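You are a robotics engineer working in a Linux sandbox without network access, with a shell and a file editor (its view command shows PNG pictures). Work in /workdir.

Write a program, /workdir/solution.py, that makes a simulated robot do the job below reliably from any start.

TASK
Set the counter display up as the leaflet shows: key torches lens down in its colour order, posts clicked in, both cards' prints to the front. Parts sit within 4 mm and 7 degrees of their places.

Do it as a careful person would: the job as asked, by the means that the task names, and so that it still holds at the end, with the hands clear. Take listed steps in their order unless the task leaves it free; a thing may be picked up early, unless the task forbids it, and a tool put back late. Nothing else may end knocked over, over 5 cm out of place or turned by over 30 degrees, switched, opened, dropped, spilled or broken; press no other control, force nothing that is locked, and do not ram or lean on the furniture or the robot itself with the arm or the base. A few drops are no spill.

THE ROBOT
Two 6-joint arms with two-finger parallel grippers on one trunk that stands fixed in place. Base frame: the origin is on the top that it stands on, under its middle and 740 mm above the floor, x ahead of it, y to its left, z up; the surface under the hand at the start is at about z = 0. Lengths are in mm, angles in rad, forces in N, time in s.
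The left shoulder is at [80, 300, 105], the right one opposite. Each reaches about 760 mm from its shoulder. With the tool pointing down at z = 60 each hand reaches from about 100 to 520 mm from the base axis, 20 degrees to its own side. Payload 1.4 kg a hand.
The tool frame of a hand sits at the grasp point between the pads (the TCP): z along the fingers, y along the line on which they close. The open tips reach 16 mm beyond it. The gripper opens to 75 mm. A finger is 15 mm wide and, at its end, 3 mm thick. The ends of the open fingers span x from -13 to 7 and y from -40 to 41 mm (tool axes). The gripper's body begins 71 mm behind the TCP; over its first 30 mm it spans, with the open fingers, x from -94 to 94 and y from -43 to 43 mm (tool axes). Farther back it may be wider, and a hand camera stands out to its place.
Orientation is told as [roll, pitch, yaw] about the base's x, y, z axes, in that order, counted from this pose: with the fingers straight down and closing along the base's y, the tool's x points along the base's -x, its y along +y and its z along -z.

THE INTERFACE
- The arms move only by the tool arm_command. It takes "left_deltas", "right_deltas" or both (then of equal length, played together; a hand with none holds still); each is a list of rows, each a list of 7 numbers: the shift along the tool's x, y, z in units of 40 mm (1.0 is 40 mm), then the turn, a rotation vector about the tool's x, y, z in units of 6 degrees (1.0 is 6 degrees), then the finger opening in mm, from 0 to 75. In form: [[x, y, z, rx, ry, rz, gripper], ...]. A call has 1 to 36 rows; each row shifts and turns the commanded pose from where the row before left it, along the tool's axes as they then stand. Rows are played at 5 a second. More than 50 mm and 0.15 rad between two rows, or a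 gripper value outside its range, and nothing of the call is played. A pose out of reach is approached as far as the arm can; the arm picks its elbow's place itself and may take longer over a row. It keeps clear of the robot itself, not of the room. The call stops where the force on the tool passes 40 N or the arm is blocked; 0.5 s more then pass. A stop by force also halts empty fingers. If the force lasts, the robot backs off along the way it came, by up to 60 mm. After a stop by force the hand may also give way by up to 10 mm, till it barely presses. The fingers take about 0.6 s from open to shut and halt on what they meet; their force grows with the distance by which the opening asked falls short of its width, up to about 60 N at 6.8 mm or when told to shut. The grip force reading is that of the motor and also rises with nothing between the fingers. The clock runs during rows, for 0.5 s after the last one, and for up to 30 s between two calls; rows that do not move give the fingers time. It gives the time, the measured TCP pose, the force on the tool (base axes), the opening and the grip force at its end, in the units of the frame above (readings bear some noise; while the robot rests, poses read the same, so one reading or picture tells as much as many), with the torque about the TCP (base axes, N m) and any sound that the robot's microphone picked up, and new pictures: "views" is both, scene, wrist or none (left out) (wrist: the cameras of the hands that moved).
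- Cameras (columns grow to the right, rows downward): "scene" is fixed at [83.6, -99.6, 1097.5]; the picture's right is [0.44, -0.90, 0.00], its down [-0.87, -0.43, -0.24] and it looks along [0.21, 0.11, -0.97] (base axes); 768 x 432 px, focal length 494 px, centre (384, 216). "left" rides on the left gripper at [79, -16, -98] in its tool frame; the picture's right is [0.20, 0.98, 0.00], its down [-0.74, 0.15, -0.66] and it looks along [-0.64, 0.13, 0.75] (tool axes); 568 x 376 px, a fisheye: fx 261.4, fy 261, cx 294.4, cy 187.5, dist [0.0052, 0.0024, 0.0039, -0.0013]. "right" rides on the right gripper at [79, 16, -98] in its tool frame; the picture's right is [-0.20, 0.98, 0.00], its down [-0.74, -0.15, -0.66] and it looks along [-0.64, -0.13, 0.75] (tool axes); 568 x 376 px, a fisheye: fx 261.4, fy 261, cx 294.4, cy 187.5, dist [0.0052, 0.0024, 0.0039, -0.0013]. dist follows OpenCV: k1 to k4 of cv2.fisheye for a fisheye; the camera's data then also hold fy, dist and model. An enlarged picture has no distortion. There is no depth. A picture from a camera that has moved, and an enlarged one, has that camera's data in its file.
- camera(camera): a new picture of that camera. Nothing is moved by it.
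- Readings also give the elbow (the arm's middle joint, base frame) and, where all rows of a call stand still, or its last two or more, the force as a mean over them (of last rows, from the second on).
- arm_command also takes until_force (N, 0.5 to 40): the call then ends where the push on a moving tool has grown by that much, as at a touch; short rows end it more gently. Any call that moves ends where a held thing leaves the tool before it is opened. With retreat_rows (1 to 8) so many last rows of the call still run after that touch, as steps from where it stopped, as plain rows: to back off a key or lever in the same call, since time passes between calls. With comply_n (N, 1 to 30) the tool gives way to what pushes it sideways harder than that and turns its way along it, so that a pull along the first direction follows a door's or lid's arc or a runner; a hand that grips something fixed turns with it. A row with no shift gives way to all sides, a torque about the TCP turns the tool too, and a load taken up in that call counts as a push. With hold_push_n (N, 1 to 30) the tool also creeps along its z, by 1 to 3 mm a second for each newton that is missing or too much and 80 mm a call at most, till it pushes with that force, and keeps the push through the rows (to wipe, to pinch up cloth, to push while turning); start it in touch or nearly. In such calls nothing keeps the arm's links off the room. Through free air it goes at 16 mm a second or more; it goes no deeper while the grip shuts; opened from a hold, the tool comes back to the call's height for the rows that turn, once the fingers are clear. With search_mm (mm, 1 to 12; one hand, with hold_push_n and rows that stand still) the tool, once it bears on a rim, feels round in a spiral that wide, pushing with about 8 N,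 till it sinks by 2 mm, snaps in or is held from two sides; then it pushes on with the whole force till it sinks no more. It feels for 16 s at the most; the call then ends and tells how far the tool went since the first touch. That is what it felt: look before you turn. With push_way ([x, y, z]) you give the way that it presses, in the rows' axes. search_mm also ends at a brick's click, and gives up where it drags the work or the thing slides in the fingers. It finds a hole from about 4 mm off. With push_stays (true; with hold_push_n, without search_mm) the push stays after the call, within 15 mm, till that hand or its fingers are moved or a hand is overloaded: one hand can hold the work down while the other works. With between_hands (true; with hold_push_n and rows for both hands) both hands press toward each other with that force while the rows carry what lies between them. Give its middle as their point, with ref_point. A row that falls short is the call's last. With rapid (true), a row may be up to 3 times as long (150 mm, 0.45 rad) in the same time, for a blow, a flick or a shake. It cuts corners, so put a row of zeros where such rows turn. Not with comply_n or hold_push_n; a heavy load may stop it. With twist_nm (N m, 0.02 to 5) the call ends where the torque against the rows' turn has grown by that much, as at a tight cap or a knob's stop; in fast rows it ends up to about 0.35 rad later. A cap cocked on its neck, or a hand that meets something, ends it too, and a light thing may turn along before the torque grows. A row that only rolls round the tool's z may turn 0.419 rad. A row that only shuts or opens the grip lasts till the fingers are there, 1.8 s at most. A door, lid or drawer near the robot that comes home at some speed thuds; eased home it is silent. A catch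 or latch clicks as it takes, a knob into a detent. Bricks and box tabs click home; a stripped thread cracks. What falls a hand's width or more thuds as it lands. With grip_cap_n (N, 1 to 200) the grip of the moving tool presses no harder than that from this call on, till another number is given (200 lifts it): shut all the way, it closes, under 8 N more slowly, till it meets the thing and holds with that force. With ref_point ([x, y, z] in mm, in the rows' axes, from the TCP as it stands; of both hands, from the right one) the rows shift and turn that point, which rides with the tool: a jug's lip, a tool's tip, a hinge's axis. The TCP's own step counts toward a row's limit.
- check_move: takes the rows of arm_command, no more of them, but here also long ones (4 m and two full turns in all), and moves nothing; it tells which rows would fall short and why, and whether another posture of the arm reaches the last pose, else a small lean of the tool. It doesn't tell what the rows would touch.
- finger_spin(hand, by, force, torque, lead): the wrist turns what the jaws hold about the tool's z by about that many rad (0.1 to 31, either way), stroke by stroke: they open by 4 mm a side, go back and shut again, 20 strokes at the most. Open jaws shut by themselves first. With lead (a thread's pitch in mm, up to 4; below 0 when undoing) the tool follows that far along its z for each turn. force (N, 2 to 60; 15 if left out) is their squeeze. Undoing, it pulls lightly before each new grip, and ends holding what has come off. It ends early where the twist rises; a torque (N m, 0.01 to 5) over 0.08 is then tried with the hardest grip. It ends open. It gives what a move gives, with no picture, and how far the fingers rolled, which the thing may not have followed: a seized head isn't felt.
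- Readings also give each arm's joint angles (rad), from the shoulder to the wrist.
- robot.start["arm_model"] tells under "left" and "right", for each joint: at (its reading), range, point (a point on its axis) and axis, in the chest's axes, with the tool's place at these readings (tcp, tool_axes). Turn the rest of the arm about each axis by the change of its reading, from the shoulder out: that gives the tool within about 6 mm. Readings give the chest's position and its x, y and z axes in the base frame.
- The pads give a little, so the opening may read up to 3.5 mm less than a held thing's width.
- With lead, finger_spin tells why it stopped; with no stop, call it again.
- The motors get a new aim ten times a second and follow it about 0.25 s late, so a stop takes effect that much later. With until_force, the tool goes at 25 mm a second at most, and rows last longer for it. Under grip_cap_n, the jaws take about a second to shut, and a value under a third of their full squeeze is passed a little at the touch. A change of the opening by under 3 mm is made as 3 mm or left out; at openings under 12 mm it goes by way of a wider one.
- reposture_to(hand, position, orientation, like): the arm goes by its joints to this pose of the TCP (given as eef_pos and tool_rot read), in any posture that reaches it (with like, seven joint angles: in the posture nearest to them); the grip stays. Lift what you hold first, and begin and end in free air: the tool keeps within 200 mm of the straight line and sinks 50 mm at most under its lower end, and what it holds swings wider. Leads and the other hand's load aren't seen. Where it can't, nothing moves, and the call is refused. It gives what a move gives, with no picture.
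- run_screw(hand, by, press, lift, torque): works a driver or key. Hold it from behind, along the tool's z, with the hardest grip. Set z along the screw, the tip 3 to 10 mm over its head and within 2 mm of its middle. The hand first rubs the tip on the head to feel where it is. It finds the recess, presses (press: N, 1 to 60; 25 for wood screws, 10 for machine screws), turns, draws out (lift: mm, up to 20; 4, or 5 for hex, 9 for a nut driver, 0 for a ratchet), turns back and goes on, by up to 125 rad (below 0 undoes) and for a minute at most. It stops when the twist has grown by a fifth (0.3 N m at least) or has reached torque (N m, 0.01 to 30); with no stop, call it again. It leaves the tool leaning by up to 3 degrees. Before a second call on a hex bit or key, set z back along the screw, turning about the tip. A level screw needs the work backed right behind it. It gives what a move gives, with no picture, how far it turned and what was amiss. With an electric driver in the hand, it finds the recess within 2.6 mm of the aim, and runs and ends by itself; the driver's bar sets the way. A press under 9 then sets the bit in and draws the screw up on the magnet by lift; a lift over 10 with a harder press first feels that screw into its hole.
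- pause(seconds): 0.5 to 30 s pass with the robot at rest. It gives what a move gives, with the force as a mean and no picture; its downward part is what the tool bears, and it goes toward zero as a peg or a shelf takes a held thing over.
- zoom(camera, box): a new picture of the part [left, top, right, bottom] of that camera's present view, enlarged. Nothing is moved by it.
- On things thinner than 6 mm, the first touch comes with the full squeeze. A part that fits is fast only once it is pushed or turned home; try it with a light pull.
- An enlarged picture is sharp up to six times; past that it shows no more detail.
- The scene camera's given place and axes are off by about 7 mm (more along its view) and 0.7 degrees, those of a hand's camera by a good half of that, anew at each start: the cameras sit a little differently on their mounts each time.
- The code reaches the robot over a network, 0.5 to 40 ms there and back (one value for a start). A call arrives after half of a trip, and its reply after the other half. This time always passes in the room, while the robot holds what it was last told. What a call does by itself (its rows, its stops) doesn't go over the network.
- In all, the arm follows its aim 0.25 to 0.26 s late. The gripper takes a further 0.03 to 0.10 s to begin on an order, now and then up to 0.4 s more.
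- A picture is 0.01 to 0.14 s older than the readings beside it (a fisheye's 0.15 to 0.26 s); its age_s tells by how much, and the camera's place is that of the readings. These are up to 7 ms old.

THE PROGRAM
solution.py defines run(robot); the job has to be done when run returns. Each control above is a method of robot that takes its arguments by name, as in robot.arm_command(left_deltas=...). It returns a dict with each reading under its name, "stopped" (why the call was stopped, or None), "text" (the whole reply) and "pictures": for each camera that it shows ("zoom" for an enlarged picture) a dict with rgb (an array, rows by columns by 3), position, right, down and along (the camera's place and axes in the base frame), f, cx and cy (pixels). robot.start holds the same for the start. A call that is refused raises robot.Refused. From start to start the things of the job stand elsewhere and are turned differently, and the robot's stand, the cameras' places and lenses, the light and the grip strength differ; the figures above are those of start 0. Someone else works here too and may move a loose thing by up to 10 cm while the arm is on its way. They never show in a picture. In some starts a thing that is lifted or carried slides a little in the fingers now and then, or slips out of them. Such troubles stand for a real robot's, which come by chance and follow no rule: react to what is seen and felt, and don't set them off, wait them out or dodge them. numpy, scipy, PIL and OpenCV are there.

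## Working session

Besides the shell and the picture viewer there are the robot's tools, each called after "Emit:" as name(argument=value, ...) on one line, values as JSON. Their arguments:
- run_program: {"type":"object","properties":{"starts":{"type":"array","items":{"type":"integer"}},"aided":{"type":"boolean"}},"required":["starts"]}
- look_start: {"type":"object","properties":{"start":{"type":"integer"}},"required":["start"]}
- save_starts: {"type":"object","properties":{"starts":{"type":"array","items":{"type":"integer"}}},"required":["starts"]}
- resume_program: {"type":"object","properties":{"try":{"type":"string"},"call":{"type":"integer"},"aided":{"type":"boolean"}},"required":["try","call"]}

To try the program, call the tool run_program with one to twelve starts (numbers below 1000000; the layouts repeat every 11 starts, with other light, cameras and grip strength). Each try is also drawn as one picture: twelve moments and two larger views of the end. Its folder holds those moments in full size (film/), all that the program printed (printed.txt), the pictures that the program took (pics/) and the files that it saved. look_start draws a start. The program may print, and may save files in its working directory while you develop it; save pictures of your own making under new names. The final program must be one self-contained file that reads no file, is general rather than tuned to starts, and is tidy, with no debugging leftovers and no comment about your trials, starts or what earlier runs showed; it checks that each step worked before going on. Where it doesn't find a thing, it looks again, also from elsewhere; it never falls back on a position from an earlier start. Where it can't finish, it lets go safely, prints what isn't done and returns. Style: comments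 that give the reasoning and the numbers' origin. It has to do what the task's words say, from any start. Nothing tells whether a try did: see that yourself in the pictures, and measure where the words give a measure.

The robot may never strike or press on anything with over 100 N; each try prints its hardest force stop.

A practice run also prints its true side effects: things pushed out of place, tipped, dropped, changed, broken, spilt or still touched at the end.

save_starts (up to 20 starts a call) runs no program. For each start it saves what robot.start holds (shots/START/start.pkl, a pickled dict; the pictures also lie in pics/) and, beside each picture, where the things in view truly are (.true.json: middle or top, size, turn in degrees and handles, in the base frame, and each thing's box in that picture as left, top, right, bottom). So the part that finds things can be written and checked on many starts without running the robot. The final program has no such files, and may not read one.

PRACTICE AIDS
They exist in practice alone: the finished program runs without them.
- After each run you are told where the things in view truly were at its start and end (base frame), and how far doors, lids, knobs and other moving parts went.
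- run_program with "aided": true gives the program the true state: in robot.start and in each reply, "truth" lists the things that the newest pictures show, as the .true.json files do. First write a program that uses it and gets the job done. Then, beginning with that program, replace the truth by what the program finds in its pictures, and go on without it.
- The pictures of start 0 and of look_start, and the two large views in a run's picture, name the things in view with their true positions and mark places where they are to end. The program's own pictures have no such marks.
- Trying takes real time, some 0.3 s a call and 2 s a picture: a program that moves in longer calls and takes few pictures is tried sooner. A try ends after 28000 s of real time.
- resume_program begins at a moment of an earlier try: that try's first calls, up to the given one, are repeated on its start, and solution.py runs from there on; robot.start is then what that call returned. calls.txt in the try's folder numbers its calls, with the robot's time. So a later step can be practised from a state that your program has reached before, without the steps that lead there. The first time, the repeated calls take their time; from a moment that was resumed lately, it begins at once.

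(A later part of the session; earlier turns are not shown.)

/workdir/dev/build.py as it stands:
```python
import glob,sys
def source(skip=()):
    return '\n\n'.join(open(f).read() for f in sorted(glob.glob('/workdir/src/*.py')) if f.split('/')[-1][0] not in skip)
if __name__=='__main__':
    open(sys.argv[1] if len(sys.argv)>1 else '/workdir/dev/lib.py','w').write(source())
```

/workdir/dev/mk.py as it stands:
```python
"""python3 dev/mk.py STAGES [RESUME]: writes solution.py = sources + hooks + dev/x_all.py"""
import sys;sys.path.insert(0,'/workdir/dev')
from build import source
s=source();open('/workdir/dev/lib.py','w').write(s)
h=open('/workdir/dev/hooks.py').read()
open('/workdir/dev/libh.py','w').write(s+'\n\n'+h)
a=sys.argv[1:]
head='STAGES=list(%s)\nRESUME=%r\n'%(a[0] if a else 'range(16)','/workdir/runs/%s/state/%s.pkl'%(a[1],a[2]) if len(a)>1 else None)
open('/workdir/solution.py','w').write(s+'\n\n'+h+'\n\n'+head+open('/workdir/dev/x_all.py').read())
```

Emit:
run_program(starts=[22,23,24,25,26,27,28,29,30,31,32], aided=true)

```text
start 22: the program ran to its end; ended at 1307 s after 929 calls; force stops 0; side effects: none; picture: runs/028_start22/film.png
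truly, at the start (base frame, mm): display base middle [355.0, -84.0, 15.0], turned 93.0 degrees; low step middle [602.0, -240.0, 12.0], turned 94.0 degrees; key torch middle [373.0, 182.0, 11.0], turned 66.0 degrees; key torch middle [186.0, 28.0, 11.0], turned 61.0 degrees; key torch middle [480.0, 201.0, 11.0], turned 98.0 degrees; key torch middle [259.0, 244.0, 11.0], turned 87.0 degrees; tall step middle [206.0, -347.0, 24.0], turned -81.0 degrees; key torch middle [262.0, 103.0, 11.0], turned 89.0 degrees; key torch middle [394.0, 289.0, 11.0], turned 69.0 degrees; key torch middle [233.0, 332.0, 11.0], turned 88.0 degrees; key torch middle [408.0, 95.0, 11.0], turned 95.0 degrees; post cap middle [479.0, -34.0, 8.0], turned -23.0 degrees; post cap middle [181.0, 134.0, 8.0], turned -72.0 degrees; header card middle [466.0, -356.0, 36.0], turned -82.0 degrees; price card middle [415.0, -363.0, 23.0], turned -82.0 degrees; display post middle [401.0, -264.0, 84.0], turned -82.0 degrees
truly, at the end (base frame, mm): display base middle [305.0, -109.0, 15.0], turned 14.0 degrees; low step middle [312.0, -136.0, 22.0], turned -166.0 degrees; key torch middle [322.0, -82.0, 74.0], turned 13.0 degrees; key torch middle [289.0, -142.0, 50.0], turned 10.0 degrees; key torch middle [335.0, -131.0, 50.0], turned 12.0 degrees; key torch middle [276.0, -93.0, 74.0], turned 13.0 degrees; tall step middle [299.0, -88.0, 34.0], turned 14.0 degrees; key torch middle [229.0, -105.0, 74.0], turned 14.0 degrees; key torch middle [382.0, -119.0, 50.0], turned 10.0 degrees; key torch middle [242.0, -153.0, 50.0], turned 13.0 degrees; key torch middle [369.0, -70.0, 74.0], turned 13.0 degrees; post cap middle [387.0, -27.0, 165.0], turned 13.0 degrees; post cap middle [193.0,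 -75.0, 165.0], turned 13.0 degrees; header card middle [291.0, -52.0, 125.0], turned 14.0 degrees; price card middle [320.0, -170.0, 27.0], turned 13.0 degrees; display post middle [194.0, -75.0, 88.0], turned 14.0 degrees
The display is set up.
real 2310 s; misses 0.3/0 0.9/0 0.5/1 0.5/1 0.7/1 0.7/1 0.7/1 0.6/1 0.7/0 0.7/2 0.1/0 0.5/1 0.3/0 0.4/0 0.4/0 0.4/0

start 23: the program ran to its end; ended at 1223 s after 833 calls; force stops 0; side effects: none; picture: runs/028_start23/film.png
truly, at the start (base frame, mm): display base middle [362.0, -108.0, 15.0], turned 4.0 degrees; low step middle [107.0, -107.0, 12.0], turned -86.0 degrees; key torch middle [478.0, 150.0, 11.0], turned 90.0 degrees; key torch middle [186.0, 78.0, 11.0], turned 93.0 degrees; key torch middle [406.0, 331.0, 11.0], turned 71.0 degrees; key torch middle [195.0, 231.0, 11.0], turned 60.0 degrees; tall step middle [220.0, -460.0, 24.0], turned -103.0 degrees; key torch middle [290.0, 183.0, 11.0], turned 69.0 degrees; key torch middle [414.0, 254.0, 11.0], turned 75.0 degrees; key torch middle [299.0, 342.0, 11.0], turned 35.0 degrees; key torch middle [485.0, 37.0, 11.0], turned 107.0 degrees; post cap middle [480.0, 284.0, 8.0], turned 47.0 degrees; post cap middle [311.0, 57.0, 8.0], turned -121.0 degrees; header card middle [586.0, -257.0, 36.0], turned -92.0 degrees; price card middle [534.0, -256.0, 23.0], turned -92.0 degrees; display post middle [537.0, -156.0, 84.0], turned -92.0 degrees
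truly, at the end (base frame, mm): display base middle [329.0, -146.0, 15.0], turned 1.0 degrees; low step middle [331.0, -176.0, 22.0], turned 1.0 degrees; key torch middle [353.0, -125.0, 74.0], turned 0.0 degrees; key torch middle [307.0, -176.0, 50.0], turned 0.0 degrees; key torch middle [355.0, -175.0, 50.0], turned 0.0 degrees; key torch middle [305.0, -126.0, 74.0], turned 0.0 degrees; tall step middle [329.0, -125.0, 34.0], turned 1.0 degrees; key torch middle [257.0, -127.0, 74.0], turned 0.0 degrees; key torch middle [403.0, -174.0, 50.0], turned 0.0 degrees; key torch middle [259.0, -177.0, 50.0], turned -1.0 degrees; key torch middle [401.0, -125.0, 74.0], turned 0.0 degrees; post cap middle [428.0, -85.0, 165.0], turned 1.0 degrees; post cap middle [228.0, -90.0, 165.0], turned -179.0 degrees; header card middle [328.0, -87.0, 125.0], turned 1.0 degrees; price card middle [331.0, -209.0, 27.0], turned 1.0 degrees; display post middle [228.0, -89.0, 88.0], turned 1.0 degrees
The display is set up.
real 2132 s; misses 1.1/0 0.1/0 0.6/1 0.8/1 0.7/1 0.5/1 0.9/2 0.8/2 0.6/2 0.6/2 0.0/0 0.1/0 0.4/0 0.5/0 0.3/0 0.6/0

start 24: the program ran to its end; ended at 1329 s after 847 calls; force stops 0; side effects: none; picture: runs/028_start24/film.png
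truly, at the start (base frame, mm): display base middle [269.0, -273.0, 15.0], turned -12.0 degrees; low step middle [99.0, -493.0, 12.0], turned -46.0 degrees; key torch middle [418.0, -14.0, 11.0], turned 77.0 degrees; key torch middle [280.0, -130.0, 11.0], turned 101.0 degrees; key torch middle [384.0, 110.0, 11.0], turned 71.0 degrees; key torch middle [254.0, 39.0, 11.0], turned 77.0 degrees; tall step middle [432.0, -525.0, 24.0], turned -66.0 degrees; key torch middle [157.0, -66.0, 11.0], turned 98.0 degrees; key torch middle [407.0, 47.0, 11.0], turned 81.0 degrees; key torch middle [206.0, 118.0, 11.0], turned 95.0 degrees; key torch middle [385.0, -117.0, 11.0], turned 108.0 degrees; post cap middle [301.0, 196.0, 8.0], turned 16.0 degrees; post cap middle [452.0, 111.0, 8.0], turned 66.0 degrees; header card middle [581.0, -475.0, 36.0], turned -93.0 degrees; price card middle [529.0, -472.0, 23.0], turned -93.0 degrees; display post middle [534.0, -372.0, 84.0], turned -93.0 degrees
truly, at the end (base frame, mm): display base middle [291.0, -282.0, 15.0], turned -5.0 degrees; low step middle [288.0, -310.0, 22.0], turned 175.0 degrees; key torch middle [317.0, -263.0, 74.0], turned -7.0 degrees; key torch middle [264.0, -308.0, 50.0], turned -5.0 degrees; key torch middle [312.0, -313.0, 50.0], turned -8.0 degrees; key torch middle [269.0, -259.0, 74.0], turned -6.0 degrees; tall step middle [293.0, -261.0, 34.0], turned -5.0 degrees; key torch middle [222.0, -255.0, 74.0], turned -4.0 degrees; key torch middle [360.0, -317.0, 50.0], turned -6.0 degrees; key torch middle [216.0, -303.0, 50.0], turned -5.0 degrees; key torch middle [365.0, -267.0, 74.0], turned -7.0 degrees; post cap middle [396.0, -232.0, 165.0], turned 174.0 degrees; post cap middle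 [196.0, -214.0, 165.0], turned 175.0 degrees; header card middle [297.0, -223.0, 125.0], turned -5.0 degrees; price card middle [285.0, -344.0, 27.0], turned -5.0 degrees; display post middle [197.0, -214.0, 88.0], turned -5.0 degrees
The display is set up.
real 2256 s; misses 0.5/0 0.6/0 0.4/2 0.2/1 0.5/2 0.6/2 0.6/1 0.8/1 0.3/2 0.4/0 0.0/0 0.2/0 0.4/0 0.4/0 0.3/0 0.9/0

start 25: the program ran to its end; ended at 1169 s after 850 calls; force stops 0; side effects: none; picture: runs/028_start25/film.png
truly, at the start (base frame, mm): display base middle [278.0, -273.0, 15.0], turned -54.0 degrees; low step middle [569.0, -508.0, 12.0], turned 91.0 degrees; key torch middle [384.0, -24.0, 11.0], turned 74.0 degrees; key torch middle [284.0, -87.0, 11.0], turned 84.0 degrees; key torch middle [469.0, 136.0, 11.0], turned 32.0 degrees; key torch middle [164.0, 26.0, 11.0], turned 69.0 degrees; tall step middle [171.0, -471.0, 24.0], turned -178.0 degrees; key torch middle [283.0, 18.0, 11.0], turned 61.0 degrees; key torch middle [469.0, -29.0, 11.0], turned 89.0 degrees; key torch middle [335.0, 132.0, 11.0], turned 47.0 degrees; key torch middle [406.0, -95.0, 11.0], turned 84.0 degrees; post cap middle [100.0, -105.0, 8.0], turned 120.0 degrees; post cap middle [483.0, -137.0, 8.0], turned -82.0 degrees; header card middle [463.0, -568.0, 36.0], turned -94.0 degrees; price card middle [411.0, -564.0, 23.0], turned -94.0 degrees; display post middle [418.0, -465.0, 84.0], turned -94.0 degrees
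truly, at the end (base frame, mm): display base middle [340.0, -274.0, 15.0], turned -23.0 degrees; low step middle [330.0, -302.0, 22.0], turned 158.0 degrees; key torch middle [371.0, -265.0, 74.0], turned -24.0 degrees; key torch middle [307.0, -292.0, 50.0], turned -23.0 degrees; key torch middle [352.0, -311.0, 50.0], turned -23.0 degrees; key torch middle [397.0, -329.0, 50.0], turned -24.0 degrees; tall step middle [349.0, -255.0, 34.0], turned 158.0 degrees; key torch middle [282.0, -228.0, 74.0], turned -23.0 degrees; key torch middle [327.0, -246.0, 74.0], turned -24.0 degrees; key torch middle [263.0, -275.0, 50.0], turned -23.0 degrees; key torch middle [416.0, -283.0, 74.0], turned -24.0 degrees; post cap middle [270.0, -182.0, 165.0], turned 157.0 degrees; post cap middle [456.0, -259.0, 165.0], turned -23.0 degrees; header card middle [362.0, -220.0, 125.0], turned -23.0 degrees; price card middle [317.0, -333.0, 27.0], turned -23.0 degrees; display post middle [271.0, -182.0, 88.0], turned -22.0 degrees
The display is set up.
real 2069 s; misses 0.3/0 0.4/0 0.7/1 0.8/1 0.5/1 0.7/1 0.5/1 0.5/1 0.5/2 0.8/1 0.1/0 0.1/0 2.2/1 0.3/0 0.4/0 0.8/0

start 26: the program ran to its end; ended at 1420 s after 907 calls; force stops 0; side effects: none; picture: runs/028_start26/film.png
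truly, at the start (base frame, mm): display base middle [182.0, 107.0, 15.0], turned 83.0 degrees; low step middle [261.0, -107.0, 12.0], turned -20.0 degrees; key torch middle [406.0, 386.0, 11.0], turned 75.0 degrees; key torch middle [382.0, 200.0, 11.0], turned 82.0 degrees; key torch middle [401.0, 516.0, 11.0], turned 63.0 degrees; key torch middle [194.0, 345.0, 11.0], turned 71.0 degrees; tall step middle [398.0, 60.0, 24.0], turned -158.0 degrees; key torch middle [287.0, 396.0, 11.0], turned 92.0 degrees; key torch middle [385.0, 448.0, 11.0], turned 81.0 degrees; key torch middle [206.0, 487.0, 11.0], turned 75.0 degrees; key torch middle [403.0, 316.0, 11.0], turned 59.0 degrees; post cap middle [572.0, 38.0, 8.0], turned 120.0 degrees; post cap middle [233.0, 570.0, 8.0], turned 64.0 degrees; header card middle [489.0, -168.0, 36.0], turned -90.0 degrees; price card middle [437.0, -169.0, 23.0], turned -90.0 degrees; display post middle [437.0, -69.0, 84.0], turned -90.0 degrees
truly, at the end (base frame, mm): display base middle [248.0, -1.0, 15.0], turned -98.0 degrees; low step middle [220.0, 3.0, 22.0], turned -98.0 degrees; key torch middle [265.0, -29.0, 74.0], turned -99.0 degrees; key torch middle [260.0, -76.0, 74.0], turned -99.0 degrees; key torch middle [217.0, -21.0, 50.0], turned -98.0 degrees; key torch middle [272.0, 19.0, 74.0], turned -98.0 degrees; tall step middle [269.0, -5.0, 34.0], turned 82.0 degrees; key torch middle [279.0, 67.0, 74.0], turned -98.0 degrees; key torch middle [211.0, -68.0, 50.0], turned -99.0 degrees; key torch middle [230.0, 75.0, 50.0], turned -99.0 degrees; key torch middle [224.0, 27.0, 50.0], turned -100.0 degrees; post cap middle [320.0, 90.0, 165.0], turned -98.0 degrees; post cap middle [294.0, -109.0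, 165.0], turned -98.0 degrees; header card middle [306.0, -9.0, 125.0], turned -98.0 degrees; price card middle [186.0, 6.0, 27.0], turned -98.0 degrees; display post middle [320.0, 90.0, 88.0], turned -97.0 degrees
The display is set up.
real 2361 s; misses 0.7/0 0.4/0 0.5/1 0.6/1 0.8/1 0.9/1 0.6/1 0.6/2 0.8/2 0.6/1 0.1/0 0.1/0 0.5/0 0.4/0 0.6/0 0.5/0

start 27: the program ran to its end; ended at 91 s after 80 calls; force stops 0; side effects: none; picture: runs/028_start27/film.png
truly, at the start (base frame, mm): display base middle [261.0, -278.0, 15.0], turned -126.0 degrees; low step middle [145.0, -503.0, 12.0], turned -33.0 degrees; key torch middle [413.0, -17.0, 11.0], turned 75.0 degrees; key torch middle [303.0, -100.0, 11.0], turned 79.0 degrees; key torch middle [411.0, 154.0, 11.0], turned 48.0 degrees; key torch middle [285.0, 48.0, 11.0], turned 81.0 degrees; tall step middle [347.0, -541.0, 24.0], turned -97.0 degrees; key torch middle [291.0, -27.0, 11.0], turned 76.0 degrees; key torch middle [372.0, 81.0, 11.0], turned 79.0 degrees; key torch middle [187.0, 67.0, 11.0], turned 61.0 degrees; key torch middle [399.0, -101.0, 11.0], turned 74.0 degrees; post cap middle [440.0, -253.0, 8.0], turned -86.0 degrees; post cap middle [122.0, -89.0, 8.0], turned 95.0 degrees; header card middle [534.0, -541.0, 36.0], turned -61.0 degrees; price card middle [488.0, -566.0, 23.0], turned -61.0 degrees; display post middle [440.0, -478.0, 84.0], turned -61.0 degrees
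truly, at the end (base frame, mm): display base middle [261.0, -278.0, 15.0], turned -126.0 degrees; low step middle [145.0, -503.0, 12.0], turned -33.0 degrees; key torch middle [413.0, -17.0, 11.0], turned 75.0 degrees; key torch middle [303.0, -100.0, 11.0], turned 79.0 degrees; key torch middle [411.0, 154.0, 11.0], turned 48.0 degrees; key torch middle [285.0, 48.0, 11.0], turned 81.0 degrees; tall step middle [347.0, -541.0, 24.0], turned -97.0 degrees; key torch middle [291.0, -27.0, 11.0], turned 76.0 degrees; key torch middle [372.0, 81.0, 11.0], turned 79.0 degrees; key torch middle [187.0, 67.0, 11.0], turned 61.0 degrees; key torch middle [399.0, -101.0, 11.0], turned 74.0 degrees; post cap middle [440.0, -253.0, 8.0], turned -86.0 degrees; post cap middle [122.0, -89.0, 8.0], turned 95.0 degrees; header card middle [534.0, -541.0, 36.0], turned -61.0 degrees; price card middle [488.0, -566.0, 23.0], turned -61.0 degrees; display post middle [440.0, -478.0, 84.0], turned -61.0 degrees
Stopped: the leaflet's colours could not be read twice alike.
Not in place: all parts
real 217 s; misses

start 28: the program ran to its end; ended at 1346 s after 893 calls; force stops 0; side effects: none; picture: runs/028_start28/film.png
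truly, at the start (base frame, mm): display base middle [358.0, -270.0, 15.0], turned 164.0 degrees; low step middle [138.0, -498.0, 12.0], turned 130.0 degrees; key torch middle [369.0, -13.0, 11.0], turned 83.0 degrees; key torch middle [281.0, -110.0, 11.0], turned 71.0 degrees; key torch middle [408.0, 148.0, 11.0], turned 96.0 degrees; key torch middle [225.0, 41.0, 11.0], turned 81.0 degrees; tall step middle [349.0, -521.0, 24.0], turned 68.0 degrees; key torch middle [264.0, -33.0, 11.0], turned 84.0 degrees; key torch middle [468.0, 13.0, 11.0], turned 98.0 degrees; key torch middle [337.0, 68.0, 11.0], turned 74.0 degrees; key torch middle [385.0, -118.0, 11.0], turned 102.0 degrees; post cap middle [129.0, -225.0, 8.0], turned 156.0 degrees; post cap middle [383.0, 246.0, 8.0], turned 77.0 degrees; header card middle [539.0, -538.0, 36.0], turned -103.0 degrees; price card middle [489.0, -526.0, 23.0], turned -103.0 degrees; display post middle [512.0, -429.0, 84.0], turned -103.0 degrees
truly, at the end (base frame, mm): display base middle [356.0, -287.0, 15.0], turned -160.0 degrees; low step middle [347.0, -260.0, 22.0], turned -160.0 degrees; key torch middle [340.0, -314.0, 74.0], turned -160.0 degrees; key torch middle [295.0, -332.0, 74.0], turned -161.0 degrees; key torch middle [324.0, -268.0, 50.0], turned -161.0 degrees; key torch middle [280.0, -284.0, 50.0], turned -161.0 degrees; tall step middle [363.0, -307.0, 34.0], turned -160.0 degrees; key torch middle [430.0, -283.0, 74.0], turned -162.0 degrees; key torch middle [385.0, -299.0, 74.0], turned -161.0 degrees; key torch middle [415.0, -235.0, 50.0], turned -162.0 degrees; key torch middle [370.0, -252.0, 50.0], turned -161.0 degrees; post cap middle [470.0, -309.0, 165.0], turned 20.0 degrees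; post cap middle [282.0, -376.0, 165.0], turned 19.0 degrees; header card middle [376.0, -343.0, 125.0], turned -160.0 degrees; price card middle [335.0, -227.0, 27.0], turned -160.0 degrees; display post middle [470.0, -309.0, 88.0], turned -160.0 degrees
The display is set up.
real 2213 s; misses 0.6/0 0.7/0 0.6/1 0.7/1 0.5/2 0.5/1 0.9/1 0.8/1 0.6/1 0.5/1 0.1/0 0.1/0 0.7/0 0.4/0 0.5/0 0.6/0

start 29: the program ran to its end; ended at 1174 s after 843 calls; force stops 0; side effects: none; picture: runs/028_start29/film.png
truly, at the start (base frame, mm): display base middle [270.0, -238.0, 15.0], turned -92.0 degrees; low step middle [29.0, -484.0, 12.0], turned -54.0 degrees; key torch middle [421.0, -8.0, 11.0], turned 89.0 degrees; key torch middle [123.0, -103.0, 11.0], turned 96.0 degrees; key torch middle [422.0, 186.0, 11.0], turned 89.0 degrees; key torch middle [127.0, 22.0, 11.0], turned 112.0 degrees; tall step middle [275.0, -489.0, 24.0], turned -68.0 degrees; key torch middle [240.0, 1.0, 11.0], turned 89.0 degrees; key torch middle [328.0, 139.0, 11.0], turned 46.0 degrees; key torch middle [165.0, 196.0, 11.0], turned 96.0 degrees; key torch middle [327.0, -55.0, 11.0], turned 54.0 degrees; post cap middle [437.0, 74.0, 8.0], turned 68.0 degrees; post cap middle [451.0, -163.0, 8.0], turned 35.0 degrees; header card middle [480.0, -438.0, 36.0], turned -116.0 degrees; price card middle [433.0, -415.0, 23.0], turned -116.0 degrees; display post middle [478.0, -326.0, 84.0], turned -116.0 degrees
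truly, at the end (base frame, mm): display base middle [312.0, -260.0, 15.0], turned -28.0 degrees; low step middle [299.0, -286.0, 22.0], turned -28.0 degrees; key torch middle [343.0, -253.0, 74.0], turned -30.0 degrees; key torch middle [278.0, -274.0, 50.0], turned -29.0 degrees; key torch middle [320.0, -297.0, 50.0], turned -29.0 degrees; key torch middle [301.0, -231.0, 74.0], turned -29.0 degrees; tall step middle [322.0, -241.0, 34.0], turned -28.0 degrees; key torch middle [258.0, -208.0, 74.0], turned -29.0 degrees; key torch middle [363.0, -320.0, 50.0], turned -28.0 degrees; key torch middle [236.0, -252.0, 50.0], turned -29.0 degrees; key torch middle [385.0, -276.0, 74.0], turned -29.0 degrees; post cap middle [428.0, -256.0, 165.0], turned -28.0 degrees; post cap middle [251.0, -161.0, 165.0], turned 151.0 degrees; header card middle [340.0, -208.0, 125.0], turned -28.0 degrees; price card middle [282.0, -315.0, 27.0], turned -29.0 degrees; display post middle [252.0, -161.0, 88.0], turned -29.0 degrees
The display is set up.
real 1955 s; misses 0.6/0 0.5/0 0.9/1 0.8/1 0.4/1 0.7/1 0.7/1 0.7/2 0.6/2 0.6/3 0.2/0 0.2/0 0.4/0 0.4/0 0.6/0 0.5/0

start 30: the program ran to its end; ended at 1433 s after 886 calls; force stops 0; side effects: none; picture: runs/028_start30/film.png
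truly, at the start (base frame, mm): display base middle [288.0, -79.0, 15.0], turned 169.0 degrees; low step middle [171.0, -371.0, 12.0], turned -87.0 degrees; key torch middle [361.0, 180.0, 11.0], turned 81.0 degrees; key torch middle [122.0, 70.0, 11.0], turned 46.0 degrees; key torch middle [324.0, 327.0, 11.0], turned 65.0 degrees; key torch middle [163.0, 242.0, 11.0], turned 75.0 degrees; tall step middle [244.0, -401.0, 24.0], turned 88.0 degrees; key torch middle [229.0, 96.0, 11.0], turned 97.0 degrees; key torch middle [443.0, 155.0, 11.0], turned 82.0 degrees; key torch middle [226.0, 346.0, 11.0], turned 59.0 degrees; key torch middle [318.0, 58.0, 11.0], turned 95.0 degrees; post cap middle [384.0, 255.0, 8.0], turned 169.0 degrees; post cap middle [426.0, 62.0, 8.0], turned 149.0 degrees; header card middle [421.0, -399.0, 36.0], turned -114.0 degrees; price card middle [373.0, -378.0, 23.0], turned -114.0 degrees; display post middle [414.0, -286.0, 84.0], turned -114.0 degrees
truly, at the end (base frame, mm): display base middle [351.0, -137.0, 15.0], turned -133.0 degrees; low step middle [330.0, -117.0, 22.0], turned 47.0 degrees; key torch middle [349.0, -170.0, 74.0], turned -135.0 degrees; key torch middle [347.0, -100.0, 50.0], turned -133.0 degrees; key torch middle [313.0, -135.0, 50.0], turned -134.0 degrees; key torch middle [280.0, -170.0, 50.0], turned -133.0 degrees; tall step middle [366.0, -152.0, 34.0], turned -134.0 degrees; key torch middle [415.0, -100.0, 74.0], turned -134.0 degrees; key torch middle [383.0, -135.0, 74.0], turned -135.0 degrees; key torch middle [379.0, -64.0, 50.0], turned -134.0 degrees; key torch middle [316.0, -204.0, 74.0], turned -135.0 degrees; post cap middle [325.0, -250.0, 165.0], turned 46.0 degrees;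 post cap middle [462.0, -105.0, 165.0], turned -136.0 degrees; header card middle [394.0, -178.0, 125.0], turned -133.0 degrees; price card middle [305.0, -94.0, 27.0], turned -134.0 degrees; display post middle [462.0, -105.0, 88.0], turned -133.0 degrees
The display is set up.
real 2532 s; misses 0.1/1 0.5/0 0.4/1 0.4/1 0.4/2 0.3/1 0.7/1 0.7/1 1.0/1 0.6/3 0.3/1 0.3/0 0.9/1 0.9/1 0.5/0 0.2/1

start 31: the program ran to its end; ended at 1287 s after 839 calls; force stops 0; side effects: none; picture: runs/028_start31/film.png
truly, at the start (base frame, mm): display base middle [385.0, 217.0, 15.0], turned -85.0 degrees; low step middle [140.0, 146.0, 12.0], turned -152.0 degrees; key torch middle [380.0, 482.0, 11.0], turned 66.0 degrees; key torch middle [240.0, 392.0, 11.0], turned 104.0 degrees; key torch middle [409.0, 624.0, 11.0], turned 107.0 degrees; key torch middle [277.0, 543.0, 11.0], turned 80.0 degrees; tall step middle [239.0, -143.0, 24.0], turned -40.0 degrees; key torch middle [238.0, 472.0, 11.0], turned 96.0 degrees; key torch middle [380.0, 548.0, 11.0], turned 79.0 degrees; key torch middle [309.0, 652.0, 11.0], turned 91.0 degrees; key torch middle [363.0, 409.0, 11.0], turned 86.0 degrees; post cap middle [209.0, 313.0, 8.0], turned 92.0 degrees; post cap middle [220.0, 607.0, 8.0], turned 128.0 degrees; header card middle [521.0, -47.0, 36.0], turned -70.0 degrees; price card middle [472.0, -65.0, 23.0], turned -70.0 degrees; display post middle [437.0, 29.0, 84.0], turned -70.0 degrees
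truly, at the end (base frame, mm): display base middle [256.0, -58.0, 15.0], turned -92.0 degrees; low step middle [228.0, -57.0, 22.0], turned 89.0 degrees; key torch middle [276.0, -82.0, 74.0], turned -93.0 degrees; key torch middle [276.0, -131.0, 74.0], turned -93.0 degrees; key torch middle [227.0, -81.0, 50.0], turned -92.0 degrees; key torch middle [278.0, -35.0, 74.0], turned -92.0 degrees; tall step middle [278.0, -59.0, 34.0], turned 88.0 degrees; key torch middle [279.0, 13.0, 74.0], turned -92.0 degrees; key torch middle [226.0, -129.0, 50.0], turned -92.0 degrees; key torch middle [229.0, 15.0, 50.0], turned -93.0 degrees; key torch middle [228.0, -33.0, 50.0], turned -92.0 degrees; post cap middle [318.0, 40.0, 165.0], turned -92.0 degrees; post cap middle [313.0, -160.0, 165.0], turned -91.0 degrees; header card middle [315.0, -60.0, 125.0], turned -92.0 degrees; price card middle [193.0, -57.0, 27.0], turned -92.0 degrees; display post middle [318.0, 40.0, 88.0], turned -91.0 degrees
The display is set up.
real 2265 s; misses 1.6/1 1.0/0 0.6/2 0.7/1 0.6/2 1.3/1 0.5/2 0.4/1 0.3/2 0.6/1 0.1/0 0.1/1 0.5/1 0.2/0 1.1/2 0.3/0

start 32: the program ran to its end; ended at 1141 s after 873 calls; force stops 0; side effects: none; picture: runs/028_start32/film.png
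truly, at the start (base frame, mm): display base middle [340.0, -273.0, 15.0], turned 27.0 degrees; low step middle [80.0, -477.0, 12.0], turned 159.0 degrees; key torch middle [389.0, -13.0, 11.0], turned 79.0 degrees; key torch middle [265.0, -100.0, 11.0], turned 69.0 degrees; key torch middle [413.0, 156.0, 11.0], turned 100.0 degrees; key torch middle [287.0, 39.0, 11.0], turned 77.0 degrees; tall step middle [355.0, -537.0, 24.0], turned -116.0 degrees; key torch middle [269.0, -25.0, 11.0], turned 73.0 degrees; key torch middle [447.0, 64.0, 11.0], turned 77.0 degrees; key torch middle [280.0, 107.0, 11.0], turned 77.0 degrees; key torch middle [401.0, -106.0, 11.0], turned 89.0 degrees; post cap middle [151.0, 85.0, 8.0], turned 50.0 degrees; post cap middle [153.0, -76.0, 8.0], turned 133.0 degrees; header card middle [610.0, -525.0, 36.0], turned -109.0 degrees; price card middle [561.0, -508.0, 23.0], turned -109.0 degrees; display post middle [593.0, -414.0, 84.0], turned -109.0 degrees
truly, at the end (base frame, mm): display base middle [365.0, -299.0, 15.0], turned -20.0 degrees; low step middle [307.0, -309.0, 25.0], turned 160.0 degrees; key torch middle [389.0, -13.0, 11.0], turned 79.0 degrees; key torch middle [265.0, -100.0, 11.0], turned 69.0 degrees; key torch middle [413.0, 156.0, 11.0], turned 100.0 degrees; key torch middle [287.0, 39.0, 11.0], turned 77.0 degrees; tall step middle [355.0, -537.0, 24.0], turned -116.0 degrees; key torch middle [269.0, -25.0, 11.0], turned 73.0 degrees; key torch middle [447.0, 64.0, 11.0], turned 77.0 degrees; key torch middle [280.0, 107.0, 11.0], turned 77.0 degrees; key torch middle [401.0, -106.0, 11.0], turned 89.0 degrees; post cap middle [151.0, 85.0, 8.0], turned 50.0 degrees; header card middle [610.0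, -525.0, 36.0], turned -109.0 degrees; price card middle [561.0, -508.0, 23.0], turned -109.0 degrees; display post middle [593.0, -414.0, 84.0], turned -109.0 degrees; display post middle [529.0, -603.0, 84.0], turned -109.0 degrees
Stopped: the low step could not be brought to its place.
Not in place: tall step, green torch, purple torch, red torch, yellow torch, red torch, yellow torch, green torch, purple torch, post, post, header card, cap, cap, price card
real 2131 s; misses 2.7/2
```

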